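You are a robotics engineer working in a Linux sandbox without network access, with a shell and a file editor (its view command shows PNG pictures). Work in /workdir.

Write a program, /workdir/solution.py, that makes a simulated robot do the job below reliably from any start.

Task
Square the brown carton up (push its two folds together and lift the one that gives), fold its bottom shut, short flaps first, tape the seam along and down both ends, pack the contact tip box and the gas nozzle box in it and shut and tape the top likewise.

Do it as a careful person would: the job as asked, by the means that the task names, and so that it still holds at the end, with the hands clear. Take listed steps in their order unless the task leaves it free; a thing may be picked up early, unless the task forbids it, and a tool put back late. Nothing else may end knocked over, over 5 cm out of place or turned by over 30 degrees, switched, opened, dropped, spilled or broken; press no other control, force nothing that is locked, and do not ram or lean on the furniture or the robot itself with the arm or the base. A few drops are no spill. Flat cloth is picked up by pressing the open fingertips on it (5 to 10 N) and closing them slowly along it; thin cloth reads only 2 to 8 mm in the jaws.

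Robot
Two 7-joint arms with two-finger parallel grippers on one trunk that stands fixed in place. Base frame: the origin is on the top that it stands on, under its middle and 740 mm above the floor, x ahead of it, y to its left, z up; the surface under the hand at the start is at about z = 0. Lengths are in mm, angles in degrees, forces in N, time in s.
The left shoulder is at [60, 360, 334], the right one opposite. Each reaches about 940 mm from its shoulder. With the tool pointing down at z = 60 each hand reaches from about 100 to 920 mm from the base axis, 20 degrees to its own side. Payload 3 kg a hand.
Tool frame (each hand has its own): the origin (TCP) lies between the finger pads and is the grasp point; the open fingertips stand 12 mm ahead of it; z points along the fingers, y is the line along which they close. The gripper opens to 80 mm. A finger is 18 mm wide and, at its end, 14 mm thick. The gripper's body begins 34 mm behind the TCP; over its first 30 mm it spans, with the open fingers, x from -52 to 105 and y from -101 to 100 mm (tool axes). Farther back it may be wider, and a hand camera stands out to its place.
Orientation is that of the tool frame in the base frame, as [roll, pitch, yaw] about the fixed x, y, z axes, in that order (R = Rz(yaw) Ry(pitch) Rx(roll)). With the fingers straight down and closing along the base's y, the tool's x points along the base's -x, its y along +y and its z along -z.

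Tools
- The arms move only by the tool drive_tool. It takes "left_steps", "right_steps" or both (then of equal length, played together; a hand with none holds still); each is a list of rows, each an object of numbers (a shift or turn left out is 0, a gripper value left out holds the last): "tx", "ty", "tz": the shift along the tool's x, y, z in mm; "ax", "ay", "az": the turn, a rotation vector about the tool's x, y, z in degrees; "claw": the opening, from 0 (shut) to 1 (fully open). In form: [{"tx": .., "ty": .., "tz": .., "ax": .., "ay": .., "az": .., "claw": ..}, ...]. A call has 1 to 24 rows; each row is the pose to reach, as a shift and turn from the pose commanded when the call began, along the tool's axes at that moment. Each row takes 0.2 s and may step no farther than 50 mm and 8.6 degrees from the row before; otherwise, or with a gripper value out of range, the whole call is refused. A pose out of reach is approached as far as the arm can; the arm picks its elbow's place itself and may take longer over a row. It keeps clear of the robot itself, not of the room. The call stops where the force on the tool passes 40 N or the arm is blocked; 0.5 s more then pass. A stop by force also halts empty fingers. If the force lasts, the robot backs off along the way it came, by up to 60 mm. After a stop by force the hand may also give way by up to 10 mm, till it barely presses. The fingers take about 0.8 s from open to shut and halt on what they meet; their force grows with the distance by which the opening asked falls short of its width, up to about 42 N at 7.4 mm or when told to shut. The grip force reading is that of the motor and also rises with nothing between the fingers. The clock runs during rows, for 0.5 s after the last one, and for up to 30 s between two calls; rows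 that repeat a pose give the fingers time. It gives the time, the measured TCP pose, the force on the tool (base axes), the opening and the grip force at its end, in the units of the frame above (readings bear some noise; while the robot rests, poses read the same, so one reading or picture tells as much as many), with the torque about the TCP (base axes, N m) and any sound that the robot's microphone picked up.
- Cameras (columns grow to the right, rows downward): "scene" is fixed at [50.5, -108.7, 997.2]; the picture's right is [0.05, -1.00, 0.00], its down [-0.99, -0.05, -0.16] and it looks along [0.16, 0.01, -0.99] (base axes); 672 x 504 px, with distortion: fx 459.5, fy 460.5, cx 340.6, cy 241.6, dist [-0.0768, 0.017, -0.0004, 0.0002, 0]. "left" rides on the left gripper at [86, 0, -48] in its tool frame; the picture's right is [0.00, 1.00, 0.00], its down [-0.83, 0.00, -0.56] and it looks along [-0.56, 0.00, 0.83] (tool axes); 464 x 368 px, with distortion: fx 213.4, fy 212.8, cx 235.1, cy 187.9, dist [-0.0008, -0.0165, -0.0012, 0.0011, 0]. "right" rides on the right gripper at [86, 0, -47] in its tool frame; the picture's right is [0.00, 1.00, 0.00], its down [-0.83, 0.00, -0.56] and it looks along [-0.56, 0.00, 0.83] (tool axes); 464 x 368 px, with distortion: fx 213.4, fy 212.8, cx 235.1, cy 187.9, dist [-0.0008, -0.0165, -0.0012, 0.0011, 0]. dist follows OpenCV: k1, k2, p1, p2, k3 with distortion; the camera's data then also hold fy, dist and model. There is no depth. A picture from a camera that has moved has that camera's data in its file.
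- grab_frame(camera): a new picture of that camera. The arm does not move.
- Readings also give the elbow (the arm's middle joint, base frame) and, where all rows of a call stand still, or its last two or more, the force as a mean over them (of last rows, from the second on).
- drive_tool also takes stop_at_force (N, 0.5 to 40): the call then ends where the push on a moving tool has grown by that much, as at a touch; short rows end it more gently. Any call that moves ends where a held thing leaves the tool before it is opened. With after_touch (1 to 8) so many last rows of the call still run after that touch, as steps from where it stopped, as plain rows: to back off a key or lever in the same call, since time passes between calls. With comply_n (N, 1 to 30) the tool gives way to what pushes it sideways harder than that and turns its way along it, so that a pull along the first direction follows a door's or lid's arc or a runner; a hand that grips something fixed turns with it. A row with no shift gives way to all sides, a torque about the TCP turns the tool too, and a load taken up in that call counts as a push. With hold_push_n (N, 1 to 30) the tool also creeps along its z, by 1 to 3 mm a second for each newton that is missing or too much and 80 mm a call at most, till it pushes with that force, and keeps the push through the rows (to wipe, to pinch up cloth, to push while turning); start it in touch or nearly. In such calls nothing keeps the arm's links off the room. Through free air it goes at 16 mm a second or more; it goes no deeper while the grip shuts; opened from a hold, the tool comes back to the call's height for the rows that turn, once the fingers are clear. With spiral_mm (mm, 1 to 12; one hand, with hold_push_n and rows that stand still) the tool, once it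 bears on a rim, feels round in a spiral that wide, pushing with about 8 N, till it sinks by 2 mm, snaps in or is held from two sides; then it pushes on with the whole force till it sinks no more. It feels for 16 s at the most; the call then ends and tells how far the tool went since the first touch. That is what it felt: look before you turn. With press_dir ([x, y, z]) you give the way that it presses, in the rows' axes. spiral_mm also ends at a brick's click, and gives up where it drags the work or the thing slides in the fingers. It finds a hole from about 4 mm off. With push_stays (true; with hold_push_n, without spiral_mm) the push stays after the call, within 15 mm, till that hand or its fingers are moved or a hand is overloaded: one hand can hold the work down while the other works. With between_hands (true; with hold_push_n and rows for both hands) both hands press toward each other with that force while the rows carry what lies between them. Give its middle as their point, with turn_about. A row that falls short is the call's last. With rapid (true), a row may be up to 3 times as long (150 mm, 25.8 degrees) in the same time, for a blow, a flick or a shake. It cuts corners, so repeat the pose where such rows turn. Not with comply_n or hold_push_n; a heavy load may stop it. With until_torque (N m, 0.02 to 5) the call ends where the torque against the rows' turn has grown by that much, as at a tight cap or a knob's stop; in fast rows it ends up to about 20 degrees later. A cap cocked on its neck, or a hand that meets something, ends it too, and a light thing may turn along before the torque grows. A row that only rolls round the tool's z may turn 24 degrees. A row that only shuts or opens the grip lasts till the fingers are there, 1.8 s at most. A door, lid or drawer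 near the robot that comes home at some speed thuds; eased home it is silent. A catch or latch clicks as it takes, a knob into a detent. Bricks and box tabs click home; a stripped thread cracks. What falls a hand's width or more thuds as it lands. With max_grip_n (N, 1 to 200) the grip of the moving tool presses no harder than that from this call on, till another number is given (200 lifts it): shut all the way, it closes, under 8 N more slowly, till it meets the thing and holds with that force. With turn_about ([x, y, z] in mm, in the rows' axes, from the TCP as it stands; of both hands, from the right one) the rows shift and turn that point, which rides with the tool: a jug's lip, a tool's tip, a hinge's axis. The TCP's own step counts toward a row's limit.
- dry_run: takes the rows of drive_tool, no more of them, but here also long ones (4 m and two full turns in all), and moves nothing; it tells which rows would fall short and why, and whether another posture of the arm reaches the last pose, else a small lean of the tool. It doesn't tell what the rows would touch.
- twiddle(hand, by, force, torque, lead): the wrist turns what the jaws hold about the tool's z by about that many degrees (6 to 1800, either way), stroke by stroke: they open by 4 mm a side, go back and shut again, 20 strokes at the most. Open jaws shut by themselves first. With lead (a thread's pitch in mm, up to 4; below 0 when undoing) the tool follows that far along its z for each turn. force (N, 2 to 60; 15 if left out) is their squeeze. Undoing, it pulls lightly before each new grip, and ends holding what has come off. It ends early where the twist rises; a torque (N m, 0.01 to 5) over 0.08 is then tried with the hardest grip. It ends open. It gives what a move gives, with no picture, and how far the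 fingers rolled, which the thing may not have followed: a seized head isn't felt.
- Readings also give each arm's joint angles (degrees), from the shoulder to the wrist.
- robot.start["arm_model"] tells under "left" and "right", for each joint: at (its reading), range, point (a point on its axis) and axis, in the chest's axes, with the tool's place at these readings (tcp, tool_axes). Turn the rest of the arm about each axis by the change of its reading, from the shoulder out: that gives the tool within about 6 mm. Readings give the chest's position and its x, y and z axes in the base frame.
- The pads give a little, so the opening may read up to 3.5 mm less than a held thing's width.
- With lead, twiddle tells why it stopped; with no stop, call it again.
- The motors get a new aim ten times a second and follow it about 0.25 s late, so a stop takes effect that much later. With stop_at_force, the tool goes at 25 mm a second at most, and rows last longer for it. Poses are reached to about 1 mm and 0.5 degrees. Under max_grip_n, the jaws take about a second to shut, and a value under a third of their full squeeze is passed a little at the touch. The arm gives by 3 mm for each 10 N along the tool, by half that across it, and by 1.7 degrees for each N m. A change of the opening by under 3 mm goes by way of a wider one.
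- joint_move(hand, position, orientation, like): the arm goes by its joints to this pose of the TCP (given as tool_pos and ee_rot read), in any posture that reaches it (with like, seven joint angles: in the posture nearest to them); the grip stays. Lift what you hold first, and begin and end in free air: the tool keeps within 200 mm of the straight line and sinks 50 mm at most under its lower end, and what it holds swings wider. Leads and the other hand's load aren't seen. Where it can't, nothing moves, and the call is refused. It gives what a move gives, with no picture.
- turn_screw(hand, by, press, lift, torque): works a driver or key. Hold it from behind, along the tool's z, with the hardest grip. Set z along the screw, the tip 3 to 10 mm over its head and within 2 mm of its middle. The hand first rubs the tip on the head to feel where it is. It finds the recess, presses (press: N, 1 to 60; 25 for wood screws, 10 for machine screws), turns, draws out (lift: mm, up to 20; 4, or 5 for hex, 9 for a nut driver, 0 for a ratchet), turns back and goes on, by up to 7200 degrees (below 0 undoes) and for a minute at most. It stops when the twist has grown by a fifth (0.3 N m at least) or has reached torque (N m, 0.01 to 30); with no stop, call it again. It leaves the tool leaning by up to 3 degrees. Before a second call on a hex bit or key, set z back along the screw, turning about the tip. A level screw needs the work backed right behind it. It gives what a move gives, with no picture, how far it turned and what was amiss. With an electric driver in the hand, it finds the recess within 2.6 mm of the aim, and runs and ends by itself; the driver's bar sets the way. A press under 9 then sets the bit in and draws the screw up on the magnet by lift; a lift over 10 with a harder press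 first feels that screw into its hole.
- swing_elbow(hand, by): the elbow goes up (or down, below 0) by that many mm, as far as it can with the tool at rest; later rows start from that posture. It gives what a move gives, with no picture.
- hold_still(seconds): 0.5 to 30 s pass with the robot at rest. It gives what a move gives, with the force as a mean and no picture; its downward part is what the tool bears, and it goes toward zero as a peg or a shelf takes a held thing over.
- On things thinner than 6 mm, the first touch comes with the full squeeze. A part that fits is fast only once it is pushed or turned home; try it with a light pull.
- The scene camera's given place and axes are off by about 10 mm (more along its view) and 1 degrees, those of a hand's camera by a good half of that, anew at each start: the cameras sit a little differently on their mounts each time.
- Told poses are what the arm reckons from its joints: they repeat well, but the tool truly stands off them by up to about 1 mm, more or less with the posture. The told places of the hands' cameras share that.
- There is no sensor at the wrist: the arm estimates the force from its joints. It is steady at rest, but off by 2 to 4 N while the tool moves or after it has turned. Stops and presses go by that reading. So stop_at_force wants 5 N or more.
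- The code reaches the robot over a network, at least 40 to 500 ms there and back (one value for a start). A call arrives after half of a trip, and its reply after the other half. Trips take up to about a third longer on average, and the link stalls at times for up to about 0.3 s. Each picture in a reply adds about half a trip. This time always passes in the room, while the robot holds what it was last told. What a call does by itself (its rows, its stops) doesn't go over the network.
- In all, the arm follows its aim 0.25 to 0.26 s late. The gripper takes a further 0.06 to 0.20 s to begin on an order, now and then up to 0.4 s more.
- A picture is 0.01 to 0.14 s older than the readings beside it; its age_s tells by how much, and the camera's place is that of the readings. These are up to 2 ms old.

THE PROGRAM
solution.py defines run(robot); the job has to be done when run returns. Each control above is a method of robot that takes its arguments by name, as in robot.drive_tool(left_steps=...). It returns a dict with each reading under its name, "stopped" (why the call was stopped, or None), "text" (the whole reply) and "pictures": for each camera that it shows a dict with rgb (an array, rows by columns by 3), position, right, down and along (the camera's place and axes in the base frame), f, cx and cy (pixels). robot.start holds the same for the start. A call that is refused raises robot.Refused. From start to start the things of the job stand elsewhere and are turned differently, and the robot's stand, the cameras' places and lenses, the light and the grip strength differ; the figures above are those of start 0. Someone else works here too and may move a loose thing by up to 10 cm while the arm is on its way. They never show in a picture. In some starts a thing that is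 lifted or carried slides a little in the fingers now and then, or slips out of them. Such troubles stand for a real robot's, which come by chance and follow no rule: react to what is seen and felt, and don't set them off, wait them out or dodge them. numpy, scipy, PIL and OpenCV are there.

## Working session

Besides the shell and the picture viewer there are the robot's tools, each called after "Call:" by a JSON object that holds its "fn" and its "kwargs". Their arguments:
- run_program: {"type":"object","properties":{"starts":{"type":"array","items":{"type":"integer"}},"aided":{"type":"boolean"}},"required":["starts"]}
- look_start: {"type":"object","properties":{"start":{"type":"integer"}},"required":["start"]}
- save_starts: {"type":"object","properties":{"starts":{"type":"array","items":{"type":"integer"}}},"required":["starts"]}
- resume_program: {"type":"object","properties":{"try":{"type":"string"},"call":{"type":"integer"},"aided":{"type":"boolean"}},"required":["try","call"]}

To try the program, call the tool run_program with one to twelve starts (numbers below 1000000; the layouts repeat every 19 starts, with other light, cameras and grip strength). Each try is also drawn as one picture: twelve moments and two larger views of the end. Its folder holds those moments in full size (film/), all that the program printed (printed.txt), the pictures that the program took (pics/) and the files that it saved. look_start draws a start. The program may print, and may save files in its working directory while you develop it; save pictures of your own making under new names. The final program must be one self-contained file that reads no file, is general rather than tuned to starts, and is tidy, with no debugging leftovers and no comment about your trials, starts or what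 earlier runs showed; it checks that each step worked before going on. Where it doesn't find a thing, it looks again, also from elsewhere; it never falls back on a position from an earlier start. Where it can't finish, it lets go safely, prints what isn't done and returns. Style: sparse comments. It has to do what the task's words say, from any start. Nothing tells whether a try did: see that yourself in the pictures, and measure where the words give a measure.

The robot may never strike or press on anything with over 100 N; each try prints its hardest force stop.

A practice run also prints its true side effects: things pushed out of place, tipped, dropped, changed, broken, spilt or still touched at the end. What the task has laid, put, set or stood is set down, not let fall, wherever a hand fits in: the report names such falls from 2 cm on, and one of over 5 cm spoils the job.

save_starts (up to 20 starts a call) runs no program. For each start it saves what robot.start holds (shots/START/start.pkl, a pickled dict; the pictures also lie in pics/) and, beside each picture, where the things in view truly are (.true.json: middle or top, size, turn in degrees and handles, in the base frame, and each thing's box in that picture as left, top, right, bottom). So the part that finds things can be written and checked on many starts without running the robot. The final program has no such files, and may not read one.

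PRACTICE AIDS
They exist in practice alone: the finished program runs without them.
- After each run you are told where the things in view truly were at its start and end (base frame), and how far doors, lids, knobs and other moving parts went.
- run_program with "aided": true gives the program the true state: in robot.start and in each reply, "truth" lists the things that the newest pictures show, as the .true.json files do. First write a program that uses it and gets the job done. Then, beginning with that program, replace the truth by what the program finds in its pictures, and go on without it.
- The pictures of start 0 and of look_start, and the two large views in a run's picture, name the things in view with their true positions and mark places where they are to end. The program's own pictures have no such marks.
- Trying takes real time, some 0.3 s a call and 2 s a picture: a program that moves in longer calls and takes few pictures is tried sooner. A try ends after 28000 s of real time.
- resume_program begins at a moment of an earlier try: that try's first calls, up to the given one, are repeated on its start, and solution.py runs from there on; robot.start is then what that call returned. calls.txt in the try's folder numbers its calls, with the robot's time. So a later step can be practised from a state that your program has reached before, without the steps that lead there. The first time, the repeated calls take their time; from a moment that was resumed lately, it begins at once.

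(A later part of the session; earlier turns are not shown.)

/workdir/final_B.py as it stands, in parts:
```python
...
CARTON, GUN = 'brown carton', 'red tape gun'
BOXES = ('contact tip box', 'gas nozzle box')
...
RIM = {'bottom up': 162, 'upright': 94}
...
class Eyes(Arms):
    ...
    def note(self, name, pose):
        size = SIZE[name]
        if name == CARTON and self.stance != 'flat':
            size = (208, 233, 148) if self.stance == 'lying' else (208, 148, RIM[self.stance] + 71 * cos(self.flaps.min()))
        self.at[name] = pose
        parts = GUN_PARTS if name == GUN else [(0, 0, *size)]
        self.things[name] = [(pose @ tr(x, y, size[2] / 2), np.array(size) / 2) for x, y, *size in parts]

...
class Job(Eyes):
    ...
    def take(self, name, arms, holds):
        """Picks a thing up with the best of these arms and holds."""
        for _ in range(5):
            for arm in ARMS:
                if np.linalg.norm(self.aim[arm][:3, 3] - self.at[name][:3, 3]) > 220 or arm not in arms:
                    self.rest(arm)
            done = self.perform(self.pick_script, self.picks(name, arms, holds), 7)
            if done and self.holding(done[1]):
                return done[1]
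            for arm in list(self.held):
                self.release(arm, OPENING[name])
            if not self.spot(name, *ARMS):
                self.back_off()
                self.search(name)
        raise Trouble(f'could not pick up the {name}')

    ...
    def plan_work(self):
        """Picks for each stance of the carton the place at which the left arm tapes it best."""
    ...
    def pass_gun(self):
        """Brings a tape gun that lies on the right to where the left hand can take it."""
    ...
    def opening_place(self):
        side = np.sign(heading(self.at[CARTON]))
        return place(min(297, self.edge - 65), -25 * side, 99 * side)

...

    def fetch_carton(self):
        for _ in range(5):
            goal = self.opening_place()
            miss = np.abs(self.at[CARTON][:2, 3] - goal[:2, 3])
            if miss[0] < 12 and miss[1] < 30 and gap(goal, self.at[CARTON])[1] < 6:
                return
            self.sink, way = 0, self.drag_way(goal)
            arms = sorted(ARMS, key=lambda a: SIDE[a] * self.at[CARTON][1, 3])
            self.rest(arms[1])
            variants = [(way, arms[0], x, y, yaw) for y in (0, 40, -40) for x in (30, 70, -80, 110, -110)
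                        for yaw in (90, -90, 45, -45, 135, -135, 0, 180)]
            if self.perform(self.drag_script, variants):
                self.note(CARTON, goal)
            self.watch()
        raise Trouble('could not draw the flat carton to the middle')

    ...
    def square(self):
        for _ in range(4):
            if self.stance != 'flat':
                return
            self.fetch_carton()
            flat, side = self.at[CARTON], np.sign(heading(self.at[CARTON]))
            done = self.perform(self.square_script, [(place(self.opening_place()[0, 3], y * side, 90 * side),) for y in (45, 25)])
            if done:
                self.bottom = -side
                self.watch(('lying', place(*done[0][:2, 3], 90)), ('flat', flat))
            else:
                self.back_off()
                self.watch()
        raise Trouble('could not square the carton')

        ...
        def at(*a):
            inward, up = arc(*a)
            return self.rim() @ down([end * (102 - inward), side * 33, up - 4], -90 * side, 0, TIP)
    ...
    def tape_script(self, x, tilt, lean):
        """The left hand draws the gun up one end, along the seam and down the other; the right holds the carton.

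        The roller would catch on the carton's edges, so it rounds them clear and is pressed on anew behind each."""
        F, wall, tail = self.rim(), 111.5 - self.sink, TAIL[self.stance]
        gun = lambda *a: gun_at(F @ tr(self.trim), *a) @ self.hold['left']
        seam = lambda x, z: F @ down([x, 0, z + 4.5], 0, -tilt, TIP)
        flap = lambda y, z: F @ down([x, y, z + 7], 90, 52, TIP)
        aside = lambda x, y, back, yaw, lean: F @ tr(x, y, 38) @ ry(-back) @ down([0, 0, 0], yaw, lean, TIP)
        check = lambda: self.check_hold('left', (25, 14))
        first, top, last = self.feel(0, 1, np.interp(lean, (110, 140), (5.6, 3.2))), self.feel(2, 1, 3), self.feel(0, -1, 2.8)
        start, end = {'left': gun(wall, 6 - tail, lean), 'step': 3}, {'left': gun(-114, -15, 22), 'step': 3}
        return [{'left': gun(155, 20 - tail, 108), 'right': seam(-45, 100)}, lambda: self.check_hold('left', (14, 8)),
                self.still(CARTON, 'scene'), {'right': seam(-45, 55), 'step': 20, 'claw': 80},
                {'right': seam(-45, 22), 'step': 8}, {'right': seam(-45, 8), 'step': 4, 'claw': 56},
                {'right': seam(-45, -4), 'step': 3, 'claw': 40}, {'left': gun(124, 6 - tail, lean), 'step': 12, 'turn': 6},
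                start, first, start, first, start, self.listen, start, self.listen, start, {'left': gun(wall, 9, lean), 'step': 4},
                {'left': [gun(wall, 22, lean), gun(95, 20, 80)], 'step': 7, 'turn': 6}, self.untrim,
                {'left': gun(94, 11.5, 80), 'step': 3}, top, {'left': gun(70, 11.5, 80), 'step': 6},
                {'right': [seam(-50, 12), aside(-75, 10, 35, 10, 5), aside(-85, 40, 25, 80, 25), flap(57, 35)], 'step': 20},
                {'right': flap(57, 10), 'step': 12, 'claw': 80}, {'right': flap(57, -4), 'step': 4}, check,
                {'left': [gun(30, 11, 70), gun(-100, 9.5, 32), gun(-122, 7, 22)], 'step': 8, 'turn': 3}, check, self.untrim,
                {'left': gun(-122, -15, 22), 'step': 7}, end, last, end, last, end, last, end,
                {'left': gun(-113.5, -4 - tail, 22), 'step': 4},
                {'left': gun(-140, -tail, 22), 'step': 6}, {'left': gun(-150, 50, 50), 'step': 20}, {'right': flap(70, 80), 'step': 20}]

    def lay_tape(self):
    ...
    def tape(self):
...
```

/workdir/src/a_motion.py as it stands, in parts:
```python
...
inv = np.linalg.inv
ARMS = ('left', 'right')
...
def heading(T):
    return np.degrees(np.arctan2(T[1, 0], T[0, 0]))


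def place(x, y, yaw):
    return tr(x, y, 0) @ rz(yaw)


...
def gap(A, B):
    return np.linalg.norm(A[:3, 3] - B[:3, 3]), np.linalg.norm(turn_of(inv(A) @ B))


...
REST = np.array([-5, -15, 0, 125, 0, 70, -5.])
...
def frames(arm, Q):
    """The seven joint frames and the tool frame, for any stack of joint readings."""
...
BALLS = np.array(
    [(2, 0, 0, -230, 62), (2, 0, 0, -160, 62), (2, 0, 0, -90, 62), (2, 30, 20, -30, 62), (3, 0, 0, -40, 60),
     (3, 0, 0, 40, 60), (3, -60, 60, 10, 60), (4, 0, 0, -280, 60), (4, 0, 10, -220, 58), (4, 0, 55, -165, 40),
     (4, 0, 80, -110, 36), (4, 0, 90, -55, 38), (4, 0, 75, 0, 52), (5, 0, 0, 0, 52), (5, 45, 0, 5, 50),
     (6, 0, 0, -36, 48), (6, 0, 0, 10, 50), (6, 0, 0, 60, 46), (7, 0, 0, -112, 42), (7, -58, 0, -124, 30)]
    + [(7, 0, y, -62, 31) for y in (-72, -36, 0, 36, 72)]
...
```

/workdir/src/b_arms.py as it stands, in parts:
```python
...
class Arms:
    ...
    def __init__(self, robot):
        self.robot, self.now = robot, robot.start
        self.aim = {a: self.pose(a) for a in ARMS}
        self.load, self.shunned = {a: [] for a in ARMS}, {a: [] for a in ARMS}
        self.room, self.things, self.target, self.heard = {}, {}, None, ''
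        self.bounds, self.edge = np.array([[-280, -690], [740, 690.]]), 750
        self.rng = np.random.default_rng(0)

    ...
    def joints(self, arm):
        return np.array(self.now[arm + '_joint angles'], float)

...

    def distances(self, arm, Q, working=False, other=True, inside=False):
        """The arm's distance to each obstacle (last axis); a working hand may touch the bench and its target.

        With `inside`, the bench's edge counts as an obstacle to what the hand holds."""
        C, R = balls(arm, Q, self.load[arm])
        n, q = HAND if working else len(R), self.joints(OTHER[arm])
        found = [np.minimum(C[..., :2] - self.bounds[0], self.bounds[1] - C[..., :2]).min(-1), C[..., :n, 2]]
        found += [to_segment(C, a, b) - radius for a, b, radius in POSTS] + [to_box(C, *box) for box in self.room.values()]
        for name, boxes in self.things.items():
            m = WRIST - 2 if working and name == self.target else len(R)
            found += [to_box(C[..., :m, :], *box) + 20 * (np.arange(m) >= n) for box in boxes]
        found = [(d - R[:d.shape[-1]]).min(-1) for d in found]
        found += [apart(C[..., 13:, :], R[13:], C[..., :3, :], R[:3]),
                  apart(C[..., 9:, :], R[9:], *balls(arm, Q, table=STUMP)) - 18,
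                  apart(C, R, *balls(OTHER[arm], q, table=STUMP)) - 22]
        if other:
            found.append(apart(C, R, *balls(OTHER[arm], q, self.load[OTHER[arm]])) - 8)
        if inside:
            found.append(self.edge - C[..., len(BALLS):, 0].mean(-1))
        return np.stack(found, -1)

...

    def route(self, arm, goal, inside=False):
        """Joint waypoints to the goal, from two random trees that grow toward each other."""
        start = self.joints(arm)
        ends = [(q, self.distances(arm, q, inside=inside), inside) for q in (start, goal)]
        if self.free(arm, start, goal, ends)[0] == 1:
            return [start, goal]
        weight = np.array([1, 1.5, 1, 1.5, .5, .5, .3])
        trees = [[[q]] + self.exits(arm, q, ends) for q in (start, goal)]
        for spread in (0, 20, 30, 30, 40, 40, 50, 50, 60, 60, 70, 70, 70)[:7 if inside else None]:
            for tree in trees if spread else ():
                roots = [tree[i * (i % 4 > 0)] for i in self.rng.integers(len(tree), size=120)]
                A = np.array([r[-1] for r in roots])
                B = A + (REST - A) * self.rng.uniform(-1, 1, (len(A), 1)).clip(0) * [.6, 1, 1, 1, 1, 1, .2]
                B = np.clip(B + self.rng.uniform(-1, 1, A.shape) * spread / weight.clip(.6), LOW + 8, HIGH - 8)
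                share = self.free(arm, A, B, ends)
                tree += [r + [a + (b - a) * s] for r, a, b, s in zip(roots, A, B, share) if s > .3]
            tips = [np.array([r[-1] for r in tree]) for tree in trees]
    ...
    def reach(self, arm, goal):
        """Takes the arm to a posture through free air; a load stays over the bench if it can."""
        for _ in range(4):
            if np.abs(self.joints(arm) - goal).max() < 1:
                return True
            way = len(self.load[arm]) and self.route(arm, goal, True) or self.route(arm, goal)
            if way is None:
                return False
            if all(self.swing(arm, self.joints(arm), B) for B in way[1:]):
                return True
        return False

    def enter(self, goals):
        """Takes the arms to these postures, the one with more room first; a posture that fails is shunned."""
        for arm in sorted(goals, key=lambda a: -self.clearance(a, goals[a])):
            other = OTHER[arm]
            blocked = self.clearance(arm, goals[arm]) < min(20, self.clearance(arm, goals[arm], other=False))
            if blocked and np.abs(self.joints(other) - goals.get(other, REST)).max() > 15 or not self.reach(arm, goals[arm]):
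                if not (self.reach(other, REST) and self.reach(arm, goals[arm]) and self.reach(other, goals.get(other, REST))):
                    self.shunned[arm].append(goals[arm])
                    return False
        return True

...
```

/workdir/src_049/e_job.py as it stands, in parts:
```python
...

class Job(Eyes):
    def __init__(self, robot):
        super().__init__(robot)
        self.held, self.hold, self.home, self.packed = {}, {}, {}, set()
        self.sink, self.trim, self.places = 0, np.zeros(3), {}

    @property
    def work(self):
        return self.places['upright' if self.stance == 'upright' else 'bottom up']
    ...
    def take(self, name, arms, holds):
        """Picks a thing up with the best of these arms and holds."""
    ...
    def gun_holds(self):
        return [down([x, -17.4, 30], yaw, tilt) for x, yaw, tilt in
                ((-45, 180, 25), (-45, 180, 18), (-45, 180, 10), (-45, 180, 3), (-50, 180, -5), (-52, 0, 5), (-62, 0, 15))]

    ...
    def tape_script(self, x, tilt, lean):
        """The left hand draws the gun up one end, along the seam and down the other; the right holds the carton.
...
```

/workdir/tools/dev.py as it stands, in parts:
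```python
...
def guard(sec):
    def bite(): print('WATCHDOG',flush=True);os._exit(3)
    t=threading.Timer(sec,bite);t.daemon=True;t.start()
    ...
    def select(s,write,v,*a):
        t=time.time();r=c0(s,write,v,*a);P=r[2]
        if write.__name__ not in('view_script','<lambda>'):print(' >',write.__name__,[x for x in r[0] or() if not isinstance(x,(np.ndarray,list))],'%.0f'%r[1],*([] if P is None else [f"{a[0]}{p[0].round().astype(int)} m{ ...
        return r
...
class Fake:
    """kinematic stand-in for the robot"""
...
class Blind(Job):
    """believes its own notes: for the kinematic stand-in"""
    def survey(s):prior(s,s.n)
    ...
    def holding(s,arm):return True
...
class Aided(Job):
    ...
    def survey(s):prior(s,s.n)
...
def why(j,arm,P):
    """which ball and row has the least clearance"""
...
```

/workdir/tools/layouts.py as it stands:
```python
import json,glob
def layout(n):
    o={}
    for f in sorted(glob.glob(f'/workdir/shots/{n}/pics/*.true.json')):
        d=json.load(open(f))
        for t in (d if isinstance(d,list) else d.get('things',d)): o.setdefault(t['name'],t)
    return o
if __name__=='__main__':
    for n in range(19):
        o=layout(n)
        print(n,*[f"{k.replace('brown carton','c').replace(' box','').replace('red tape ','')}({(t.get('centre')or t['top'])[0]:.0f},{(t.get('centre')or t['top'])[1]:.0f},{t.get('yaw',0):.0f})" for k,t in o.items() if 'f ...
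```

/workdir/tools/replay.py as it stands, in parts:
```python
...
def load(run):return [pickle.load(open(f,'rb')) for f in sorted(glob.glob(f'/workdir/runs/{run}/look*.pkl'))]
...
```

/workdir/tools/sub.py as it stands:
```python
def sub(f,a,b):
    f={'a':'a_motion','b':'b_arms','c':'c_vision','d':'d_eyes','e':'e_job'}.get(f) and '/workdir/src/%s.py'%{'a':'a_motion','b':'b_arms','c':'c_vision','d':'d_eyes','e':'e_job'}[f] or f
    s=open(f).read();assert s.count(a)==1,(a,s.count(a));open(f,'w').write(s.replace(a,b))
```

```bash
cd /workdir && python3 - <<'E'
exec(open('/workdir/tools/sub.py').read())
sub('e','''    def fetch_carton(self):
        for _ in range(5):
            goal = self.opening_place()
            miss = np.abs(self.at[CARTON][:2, 3] - goal[:2, 3])
            if miss[0] < 12 and miss[1] < 30 and gap(goal, self.at[CARTON])[1] < 6:
                return
''','''    def tube_places(self):
        side = np.sign(heading(self.at[CARTON]))
        return [(place(self.opening_place()[0, 3], y * side, 90 * side),) for y in (45, 25)]

    def fetch_carton(self):
        """Draws the flat carton to where both hands can square it."""
        for k in range(6):
            goal = self.opening_place()
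            miss = np.abs(self.at[CARTON][:2, 3] - goal[:2, 3])
            if miss[0] < 12 and miss[1] < 30 and gap(goal, self.at[CARTON])[1] < 6:
                if self.select(self.square_script, self.tube_places(), 3)[1] > 2.5 - k:
                    return
''')
sub('e',"[(place(self.opening_place()[0, 3], y * side, 90 * side),) for y in (45, 25)])\n            if done","self.tube_places())\n            if done")
E
grep -n "EDGE\s*=\|GUNS\s*=" tools/*.py | cut -c1-400; grep -h "square_script" runs/04[679]*/log.txt | cut -c1-24 | sort | uniq -c
cat > exp/gr.py <<'E'
exec(open('/workdir/tools/dev.py').read());guard(400)
for n in map(int,sys.argv[1].split(',')):
    f=Fake(n);j=Blind(f);j.n=n;o=[];t0=time.time();j.survey();j.plan_work();j.pass_gun()
    for b in BOXES:j.things.pop(b)
    r0=j.reach
    def reach(arm,goal):
        tr_=[];m0=f.joint_move
        def jm(hand,position,orientation,like):
            tr_.append(f.q[hand]+(np.array(like)-f.q[hand])*np.linspace(0,1,2+int(np.abs(like-f.q[hand]).max()/4))[:,None]);return m0(hand,position,orientation,like)
        f.joint_move=jm;t=time.time();ok=r0(arm,goal);f.joint_move=m0
        if len(j.load[arm]) and tr_:
            Q=np.vstack(tr_);G=frames(arm,Q)[:,7]@inv(j.hold[arm]);c=(G@[25,0,29,1])[:,:3]
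            o.append('[e%.0f>%.0f>%.0f z%.0f n%d %.0fs]'%(j.edge-c[0,0],j.edge-c[:,0].max(),j.edge-c[-1,0],c[:,2].max(),len(Q),time.time()-t))
        return ok
    j.reach=reach
    for st in RIM:
        j.stance=st;j.flaps=np.array([60,60,40,40.]);j.note(CARTON,j.work);j.tape();o.append('|')
    print(n,j.edge,*o,flush=True)
E
python3 exp/gr.py 11,1,3,4,5 & python3 exp/gr.py 7,9,12,13,17; wait
```

```text
tools/dev.py:121:GUNS={1:(110,537,165),9:(246,475,180),10:(246,475,180),14:(246,475,180)}
tools/dev.py:122:EDGE={1:355,4:355,7:440}
      1  > square_script [] 2 l[
      1  > square_script [] 3 l[
      8  > square_script [] 5 l[
      5  > square_script [] 6 l[
      2  > square_script [] 7 l[
11 430 [e197>113>142 z280 n47 0s] [e142>-40>-40 z439 n41 1s] [e-40>-40>197 z369 n35 0s] | [e197>42>142 z279 n55 0s] [e142>67>197 z357 n37 1s] |
7 440 [e219>89>152 z280 n48 0s] [e152>-30>-30 z389 n38 1s] [e-30>-30>219 z369 n29 0s] | [e219>122>152 z249 n59 0s] [e152>-30>-30 z382 n41 1s] [e-30>-30>219 z369 n32 0s] |
9 430 [e209>79>142 z280 n48 0s] [e142>-40>-40 z384 n30 1s] [e-40>-40>209 z369 n29 0s] | [e209>52>142 z340 n69 1s] [e142>-40>-40 z446 n36 1s] [e-40>-40>209 z369 n32 0s] |
1 355 [e263>32>82 z280 n46 0s] [e82>-115>-115 z450 n40 1s] [e-115>-115>263 z369 n44 1s] | [e264>-326>82 z573 n100 4s] [e82>-115>-115 z369 n38 1s] [e-115>-115>263 z369 n46 1s] |
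12 430 [e209>79>142 z280 n48 0s] [e142>-40>-40 z384 n30 1s] [e-40>-40>209 z369 n29 0s] | [e209>52>142 z340 n69 1s] [e142>-40>-40 z446 n36 1s] [e-40>-40>209 z369 n32 0s] |
3 430 [e210>126>142 z280 n47 0s] [e142>-40>-40 z471 n31 1s] [e-40>-40>210 z369 n37 0s] | [e210>92>142 z290 n63 0s] [e142>74>210 z352 n37 1s] |
13 430 [e133>91>142 z230 n50 0s] [e142>-40>-40 z550 n41 1s] [e-40>-40>133 z369 n8 0s] | [e133>41>142 z279 n50 0s] [e142>-40>-40 z369 n37 1s] [e-40>-40>133 z369 n8 0s] |
4 355 [e263>32>82 z280 n46 0s] [e82>-115>-115 z450 n40 1s] [e-115>-115>263 z369 n44 1s] | [e264>-326>82 z573 n100 4s] [e82>-115>-115 z369 n38 0s] [e-115>-115>263 z369 n46 2s] |
17 430 [e146>119>142 z230 n50 0s] [e142>-40>-40 z550 n41 1s] [e-40>-40>146 z369 n9 0s] | [e146>42>142 z279 n54 0s] [e142>85>146 z352 n39 1s] |
5 430 [e170>51>142 z230 n50 0s] [e142>-40>-40 z429 n42 1s] [e-40>-40>170 z369 n8 0s] | [e170>53>142 z289 n46 1s] [e142>-40>-40 z390 n27 1s] [e-40>-40>170 z369 n8 0s] |
```

```bash
cd /workdir && python3 - <<'E'
exec(open('/workdir/tools/sub.py').read())
sub('b',"self.load, self.shunned = {a: [] for a in ARMS}, {a: [] for a in ARMS}","self.load, self.shunned, self.lifted = {a: [] for a in ARMS}, {a: [] for a in ARMS}, {}")
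sub('b',"def distances(self, arm, Q, working=False, other=True, inside=False):","def distances(self, arm, Q, working=False, other=True, inside=None):")
sub('b',"With `inside`, the bench's edge counts as an obstacle to what the hand holds.","With `inside`, a line that far inside the bench's edge counts as an obstacle to what the hand holds.")
sub('b',"""        if inside:
            found.append(self.edge - C[..., len(BALLS):, 0].mean(-1))""","""        if inside is not None:
            found.append(self.edge - inside - C[..., len(BALLS):, 0].mean(-1))""")
sub('b',"def route(self, arm, goal, inside=False):","def route(self, arm, goal, inside):")
sub('b',"[:7 if inside else None]:","[:5 if inside else None]:")
sub('b','''a load stays over the bench if it can."""''','''a load stays as far from the bench's edge as it can."""''')
sub('b',"""            way = len(self.load[arm]) and self.route(arm, goal, True) or self.route(arm, goal)
""","""            ways = (self.route(arm, goal, inside) for inside in (110, 60, 0) * bool(len(self.load[arm])) + (None,))
            way = next(filter(None, ways), None)
""")
sub('b',"""                if not (self.reach(other, REST) and self.reach(arm, goals[arm]) and self.reach(other, goals.get(other, REST))):
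""","""                waits = [self.lifted[other], REST] if len(self.load[other]) else [REST]
                if not (any(self.reach(other, q) and self.reach(arm, goals[arm]) for q in waits) and
                        (other not in goals or self.reach(other, goals[other]))):
""")
sub('e',"""            if done and self.holding(done[1]):
                return done[1]""","""            if done and self.holding(done[1]):
                self.lifted[done[1]] = self.joints(done[1])
                return done[1]""")
E
python3 exp/gr.py 11,1,3,5,0 & python3 exp/gr.py 7,9,13,17,2; wait; grep -n -B6 -A8 "FAIL" runs/047_start38/log.txt | cut -c1-150 | sed -n 1,60p
```

```text
11 430 [e197>142>142 z230 n44 0s] [e142>39>197 z467 n57 4s] [e197>197>197 z91 n2 0s] | [e197>139>142 z279 n54 0s] [e142>71>197 z415 n39 4s] [e197>197>197 z91 n2 0s] |
7 440 [e219>152>152 z269 n56 1s] [e152>55>219 z412 n42 4s] [e219>219>219 z91 n3 0s] | [e219>151>152 z328 n60 1s] [e152>39>219 z365 n51 4s] [e219>219>219 z91 n2 0s] |
9 430 [e209>142>142 z305 n47 0s] [e142>51>209 z464 n53 4s] [e209>209>209 z91 n3 0s] | [e209>113>142 z241 n67 2s] [e142>55>209 z423 n64 4s] [e209>209>209 z91 n2 0s] |
1 355 [e263>82>82 z236 n49 0s] [e82>-108>263 z553 n54 5s] [e263>-115>-115 z369 n42 1s] [e-115>-115>263 z369 n39 2s] | [e264>-316>82 z286 n102 6s] [e82>-313>264 z353 n81 6s] [e264>-265>263 z687 n99 5s] |
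13 430 [e133>133>142 z239 n54 0s] [e142>40>133 z468 n64 4s] | [e133>133>142 z229 n45 1s] [e142>66>133 z406 n37 3s] |
3 430 [e210>142>142 z243 n52 1s] [e142>70>210 z519 n45 5s] [e210>210>210 z91 n3 0s] | [e210>139>142 z279 n84 1s] [e142>44>210 z365 n57 4s] [e210>210>210 z91 n2 0s] |
17 430 [e146>142>142 z236 n54 0s] [e142>93>146 z591 n57 2s] [e146>146>146 z110 n10 0s] | [e146>142>142 z240 n45 0s] [e142>116>146 z369 n46 2s] |
5 430 [e170>142>142 z261 n56 0s] [e142>65>170 z410 n47 3s] | [e170>141>142 z211 n51 1s] [e142>102>170 z429 n51 2s] |
2 750 [e230>230>462 z330 n39 0s] [e462>217>230 z433 n29 0s] | [e230>230>462 z278 n34 1s] [e462>223>230 z415 n25 0s] |
0 750 [e170>170>462 z293 n54 0s] [e462>171>171 z433 n37 1s] | [e171>171>462 z410 n42 0s] [e462>171>171 z376 n41 1s] |
```

```bash
cd /workdir && python3 - <<'E'
exec(open('/workdir/tools/sub.py').read())
sub('e',"""{'left': gun(-150, 50, 50), 'step': 20}, {'right': flap(70, 80), 'step': 20}]""","""{'left': gun(-150, 50, 50), 'step': 20},
                {'left': [gun(-60, 55, 55), gun(70, 55, 80), gun(160, 45, 108)], 'step': 20, 'turn': 6}, {'right': flap(70, 80), 'step': 20}]""")
E
sed -i 's/    j.reach=reach/    j.reach=reach;s0=j.select\n    def select(w,v,*a):\n        r=s0(w,v,*a)\n        if w.__name__[:4] in("tape","pick","put_") :o.append("%s:%.0f"%(w.__name__[:3],r[1])+(str(r[2]["left"][0].round().astype(int).tolist()).replace(" ","") if len(sys.argv)>2 else ""))\n        return r\n    j.select=select/' exp/gr.py
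python3 exp/gr.py 11,3,5,0 & python3 exp/gr.py 7,13,17,2; wait; python3 exp/gr.py 1 v; grep -h "tape_script" runs/049*/log.txt | cut -c1-130;  grep -n  "ran into\|w0 .*lag\|TROUBLE\|hold#" runs/047_start38/log.txt | grep -v " w0 " | cut -c1-150 | head -20
```

```text
7 440 pic:13 tap:13 [e219>152>152 z269 n56 0s] put:13 [e152>147>219 z352 n44 0s] | pic:14 tap:5 [e219>152>152 z220 n60 0s] put:12 [e152>152>219 z234 n36 0s] |
11 430 pic:14 tap:13 [e197>142>142 z230 n44 0s] put:13 [e142>142>197 z302 n49 1s] | pic:14 tap:5 [e197>142>142 z240 n61 0s] put:13 [e142>142>197 z234 n38 0s] |
13 430 pic:14 tap:8 [e133>133>142 z239 n54 0s] put:13 [e142>133>133 z302 n42 0s] | pic:14 tap:5 [e133>133>142 z253 n49 0s] put:13 [e142>133>133 z246 n42 0s] |
3 430 pic:13 tap:13 [e210>142>142 z243 n52 1s] put:13 [e142>142>210 z320 n44 0s] | pic:14 tap:5 [e210>142>142 z253 n47 0s] put:12 [e142>142>210 z257 n42 0s] |
17 430 pic:14 tap:8 [e146>142>142 z236 n54 0s] put:13 [e142>142>146 z316 n47 1s] | pic:14 tap:5 [e146>142>142 z254 n54 0s] put:13 [e142>142>146 z254 n35 0s] |
5 430 pic:14 tap:9 [e170>142>142 z261 n56 0s] put:13 [e142>142>170 z302 n44 0s] | pic:14 tap:5 [e170>142>142 z217 n54 0s] put:13 [e142>142>170 z291 n42 0s] |
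2 750 pic:14 tap:8 [e230>230>462 z330 n40 0s] put:13 [e462>230>230 z317 n36 0s] | pic:14 tap:14 [e230>163>462 z283 n44 1s] put:14 [e462>229>230 z266 n26 0s] |
0 750 pic:4 tap:6 [e170>170>462 z230 n45 0s] put:9 [e462>171>171 z302 n36 0s] | pic:10 tap:5 [e171>171>462 z291 n37 0s] put:9 [e462>171>171 z344 n36 0s] |
1 355 pic:7[57,68,-80,162,61,75,-86] tap:8[43,-15,-47,142,0,114,-188] [e263>82>82 z236 n49 0s] put:6[60,64,-80,169,66,59,-92] [e82>81>263 z302 n54 1s] | pic:9[35,44,-72,153,-149,-24,94] tap:9[40,-6,-45,144,1,106,-194] [e264>-253>82 z249 n100 5s] put:7[64,86,-77,167,77,78,-98] [e82>82>263 z291 n56 0s] |
 > tape_script [-10, 27, 135] 13 l[ -98   68   99  137  -15  122 -140] m16 c37 r[ 83 -13 -21 149  24  21 -50] m14 c23 1.3s
 > tape_script [-10, 27, 135] 10 l[ -97   72   93  139  -22  119 -140] m13 c17 r[-36  49  88 145 -74  30  16] m22 c35 1.3s
 > tape_script [-10, 27, 122] 9 l[  51  -21  -57  142   -1  113 -182] m8 c51 r[ 70 -13  -8 149  31  23 -56] m12 c18 3.8s
 > tape_script [-10, 27, 122] 13 l[ -99   43   94  141  -15  110 -164] m22 c30 r[-36  45  87 145 -71  27  16] m23 c35 2.9s
 > tape_script [-10, 27, 135] 9 l[-102   74  100  140  -15  122 -134] m10 c19 r[-40  60 100 143 -68  45  10] m19 c16 1.4s
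 > tape_script [10, 35, 110] 6 l[ -99   86   93  143  -25  123 -128] m12 c22 r[-40  67  88 150 -96  37  28] m18 c11 10.0s
 > tape_script [-10, 27, 122] 7 l[  54  -20  -61  141   -2  114 -182] m7 c46 r[-44  46 101 145 -56  34   4] m19 c29 4.1s
 > tape_script [-10, 27, 122] 13 l[ -98   42   93  141  -14  111 -164] m23 c31 r[-36  45  87 146 -71  27  16] m23 c32 3.3s
 > tape_script [-10, 27, 122] 8 l[  52  -20  -59  142   -2  114 -182] m8 c44 r[-42  49 100 143 -58  36   4] m20 c16 2.0s
 > tape_script [-10, 27, 110] 9 l[ -46   -3   39  142    3  107 -200] m8 c64 r[-35  44  87 145 -71  26  16] m23 c31 4.8s
 > tape_script [-10, 27, 122] 9 l[  48  -21  -54  144   -1  114 -182] m8 c36 r[-48  44 105 148 -54  32   4] m17 c17 3.4s
 > tape_script [-10, 27, 122] 7 l[-103   49   96  145  -15  111 -158] m24 c13 r[-37  44  89 148 -71  26  16] m21 c19 3.6s
30:   hold#5 0.69 [ -3.2   0.  -10.6] 14 true [ -2.1  -0.1 -11.6] 14
34:   hold#6 0.79 [ -4.3  -0.  -18.2] 19 true [ -2.7  -1.3 -18.6] 19
210:   hold#25 0.87 [0. 0. 0.] 0 true [-0.8 -0.6 -0.5] 1
212:TROUBLE the left arm ran into something ['go', 'tape', 'lay_tape', 'perform', 'enter', 'reach', '<genexpr>', 'swing', 'swing']
227:   hold#29 0.91 [ 0.  0. -0.] 0 true [ 0.6 -0.1 -1.2] 1
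230:   hold#30 0.87 [-1.7 -0.  -8.2] 11 true [ 0.5 -0.5 -7.7] 9
231:   hold#31 0.88 [-0. -0. -0.] 0 true [ 2.1 -0.5  0.9] -1
233:   hold#32 0.84 [-0. -0. -0.] 0 true [ 1.4 -0.4  0.8] -1
255:   hold#34 0.88 [ 4.6 -0.   1. ] -1 true [ 6.1 -0.3  1.2] -1
257:   hold#35 0.89 [-0. -0.  0.] -0 true [2.  2.6 0.6] -0
266:   hold#36 0.91 [ 6. -0.  2.] -2 true [ 6.5 -0.4  1.4] -1
268:   hold#37 0.88 [ 0. -0. -0.] 0 true [ 0.7  0.  -0.7] 2
295:   hold#41 0.90 [0. 0. 0.] 0 true [ 0.6 -0.3 -1.3] 1
297:   hold#42 0.88 [-2.  0. -3.] 4 true [-0.  -0.4 -2.7] 3
319:   hold#44 0.88 [ 4.7 -0.   0.8] -1 true [ 5.9 -0.1  1.5] -2
321:   hold#45 0.89 [0. 0. 0.] -0 true [2.4 2.4 0.1] -0
330:   hold#46 0.89 [6.8 0.  1.7] -2 true [7.1 0.2 2.1] -1
332:   hold#47 0.87 [-0.  0. -0.] 0 true [0.1 0.2 1.1] 1
359:   hold#51 0.81 [ -4.8   0.  -25.7] 14 true [ -4.2  -0.9 -27.8] 14
361:TROUBLE the arms cannot follow the planned move ['go', 'tape', 'lay_tape', 'perform']
```

```bash
cd /workdir && cat > exp/rt.py <<'E'
exec(open('/workdir/tools/dev.py').read());guard(400)
src=open('/workdir/src/e_job.py').read()
old="[gun(-60, 55, 55), gun(70, 55, 80), gun(160, 45, 108)]"
opts=["[gun(-150, 50, 50)]",old,"[gun(-60, 45, 45), gun(70, 35, 78), gun(155, 20, 100)]","[gun(-60, 45, 45), gun(70, 40, 75), gun(120, 40, 80)]","[gun(-60, 45, 45), gun(70, 40, 75)]"]
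n=int(sys.argv[1])
for st in RIM:
  for o in opts:
    exec(src.replace(old,o).replace('class Job(','class Job2('))
    f=Fake(n);j=Blind(f);j.n=n;j.survey();j.plan_work();j.pass_gun()
    for b in BOXES:j.things.pop(b)
    j.stance=st;j.flaps=np.array([60,60,40,40.]);j.note(CARTON,j.work);j.take(GUN,['left'],j.gun_holds()[:2])
    w=lambda *a:Job2.tape_script(j,*a)
    R=[j.select(w,[(-10,27,l)]) for l in(135,122,110)]
    print(n,st,opts.index(o),*['%.0f'%r[1] for r in R],why(j,'left',R[1][2]['left']) if R[1][2] else '',flush=True)
E
python3 exp/rt.py 11 & python3 exp/rt.py 1 > /tmp/o1; wait; cat /tmp/o1
```

```text
11 bottom up 0 2 3 13 left row 16/76 c51 leeway 8 [(51, 'stump', 0), (152, 'back', 0)]
11 bottom up 1 2 3 13 left row 90/94 c28 leeway 8 [(28, 'stump', 0), (145, 'back', 0)]
11 bottom up 2 2 3 13 left row 88/92 c35 leeway 8 [(35, 'stump', 0), (149, 'back', 0)]
11 bottom up 3 2 3 13 left row 85/89 c46 leeway 8 [(46, 'stump', 0), (157, 'back', 0)]
11 bottom up 4 2 3 13 left row 16/86 c51 leeway 8 [(51, 'stump', 0), (152, 'back', 0)]
11 upright 0 -4 3 14 left row 8/75 c3 leeway 23 [(64, 'stump', 0), (87, 'post3', 35)]
11 upright 1 -4 -1 5 left row 87/93 c54 leeway 6 [(54, 'stump', 0), (135, 'post3', 37)]
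11 upright 2 -4 3 11 left row 8/91 c3 leeway 13 [(64, 'stump', 0), (87, 'post3', 35)]
11 upright 3 -4 3 9 left row 8/88 c3 leeway 23 [(64, 'stump', 0), (87, 'post3', 35)]
11 upright 4 -4 3 9 left row 8/85 c3 leeway 23 [(64, 'stump', 0), (87, 'post3', 35)]
1 bottom up 0 4 6 7 left row 16/76 c44 leeway 8 [(44, 'stump', 0), (144, 'post3', 35)]
1 bottom up 1 4 6 7 left row 90/94 c18 leeway 8 [(18, 'stump', 0), (143, 'back', 0)]
1 bottom up 2 4 6 7 left row 88/92 c27 leeway 8 [(27, 'stump', 0), (142, 'post3', 37)]
1 bottom up 3 4 6 7 left row 85/89 c43 leeway 8 [(43, 'stump', 0), (155, 'back', 0)]
1 bottom up 4 4 6 7 left row 16/86 c44 leeway 8 [(44, 'stump', 0), (144, 'post3', 35)]
1 upright 0 1 5 11 left row 2/75 c43 leeway 10 [(43, 'stump', 0), (93, 'post3', 35)]
1 upright 1 1 5 9 left row 88/93 c41 leeway 10 [(41, 'stump', 0), (121, 'post3', 37)]
1 upright 2 1 5 10 left row 2/91 c43 leeway 10 [(43, 'stump', 0), (93, 'post3', 35)]
1 upright 3 1 5 11 left row 2/88 c43 leeway 10 [(43, 'stump', 0), (93, 'post3', 35)]
1 upright 4 1 5 11 left row 2/85 c43 leeway 10 [(43, 'stump', 0), (93, 'post3', 35)]
```

```bash
cd /workdir && python3 - <<'E'
exec(open('/workdir/tools/sub.py').read())
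sub('e',"[gun(-60, 55, 55), gun(70, 55, 80), gun(160, 45, 108)]","[gun(-60, 45, 45), gun(70, 35, 78), gun(155, 20, 100)]")
E
cat > exp/ends.py <<'E'
# for each try: hand-camera pictures of the carton after the top tape, and the last look into it
import cv2,numpy as np,json,glob,sys
rows=[]
for d in sorted(glob.glob(f'/workdir/runs/{sys.argv[1]}_start*'),key=lambda d:int(d.split('start')[-1])):
    if 'Stopped' in open(d+'/printed.txt').read():continue
    F=sorted(glob.glob(d+'/pics/*_right.png'));views=[]
    for f in F:
        j=json.load(open(f[:-3]+'json'));k=int(f.split('/')[-1][:3]);l=f'{d}/pics/{k-1:03d}_left.png'
        if glob.glob(l) and 290<j['position'][2]<420 and j['position'][1]>-200 and j['along'][1]>.2:views.append((l,f,j['position'][2]))
    z=np.array([v[2] for v in views]);hi=np.flatnonzero(z>z[-1]+35);b=hi[-1]
    pack=[v for v in views[b+1:]]
    def yellow(v):
        im=cv2.imread(v[1]).astype(float)[60:300,100:364];return ((im[...,0]>1.6*im[...,2])&(im[...,0]>50)).sum()
    sel=[views[b][0],views[b][1],max(pack[1:4],key=yellow)[1],views[-1][0],views[-1][1]]
    ims=[cv2.resize(cv2.imread(f)[30:270,82:382],(200,160),interpolation=cv2.INTER_AREA) for f in sel];cv2.putText(ims[0],d.split('start')[-1],(3,16),0,.6,(0,255,255),2)
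    rows.append(np.hstack(ims))
if len(rows)%2:rows.append(rows[0]*0)
h=len(rows)//2
cv2.imwrite('m.png',np.hstack([np.vstack(rows[:h]),np.vstack(rows[h:])]))
E
python3 exp/ends.py 050; for s in 60 80 100 123 143 185 205 225 249 272; do echo $s $(grep -c . runs/050_start$s/calls.txt) $(head -c 200 runs/050_start$s/printed.txt); done
```

```text
60 512 The carton is squared, packed, and taped at the bottom and the top.
80 523 The carton is squared, packed, and taped at the bottom and the top.
100 601 The carton is squared, packed, and taped at the bottom and the top.
123 488 The carton is squared, packed, and taped at the bottom and the top.
143 647 The carton is squared, packed, and taped at the bottom and the top.
185 585 The carton is squared, packed, and taped at the bottom and the top.
205 536 The carton is squared, packed, and taped at the bottom and the top.
225 591 The carton is squared, packed, and taped at the bottom and the top.
249 548 The carton is squared, packed, and taped at the bottom and the top.
272 562 The carton is squared, packed, and taped at the bottom and the top.
```

View /workdir/m.png

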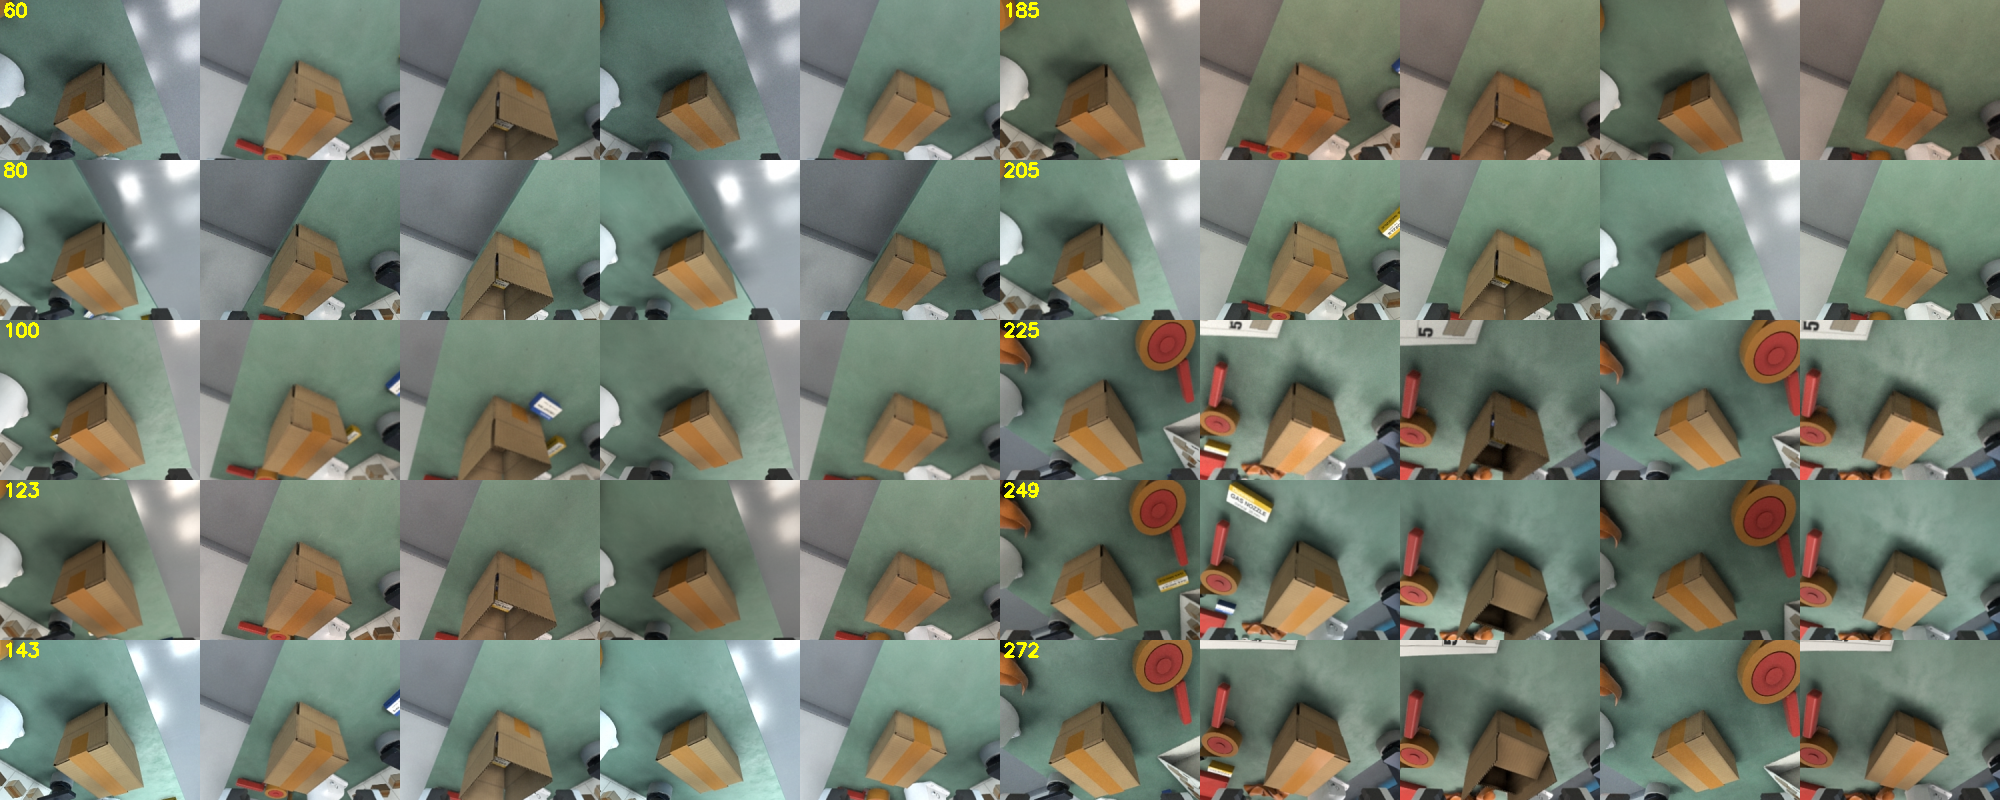

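```bash
cd /workdir && python3 - <<'E'
import cv2,numpy as np,glob
ims=[cv2.imread(f'runs/050_start{s}/film.png')[:600] for s in (100,205)]
cv2.imwrite('m.png',np.vstack(ims))
d='runs/050_start185/pics/';e='runs/050_start143/pics/'
def near(d,k,cam):return min((f for f in glob.glob(d+f'*_{cam}.png') if int(f.split('/')[-1][:3])>=k),key=lambda f:f)
F=[near(d,311,'left'),near(d,311,'right'),near(d,311,'scene'),near(e,599,'left'),near(e,599,'right'),near(e,599,'scene')]
print(F)
I=[cv2.resize(cv2.imread(f),(464,368)) for f in F]
cv2.imwrite('m2.png',np.vstack([np.hstack(I[:3]),np.hstack(I[3:])]))
E
```

```text
['runs/050_start185/pics/320_left.png', 'runs/050_start185/pics/321_right.png', 'runs/050_start185/pics/319_scene.png', 'runs/050_start143/pics/606_left.png', 'runs/050_start143/pics/607_right.png', 'runs/050_start143/pics/605_scene.png']
```

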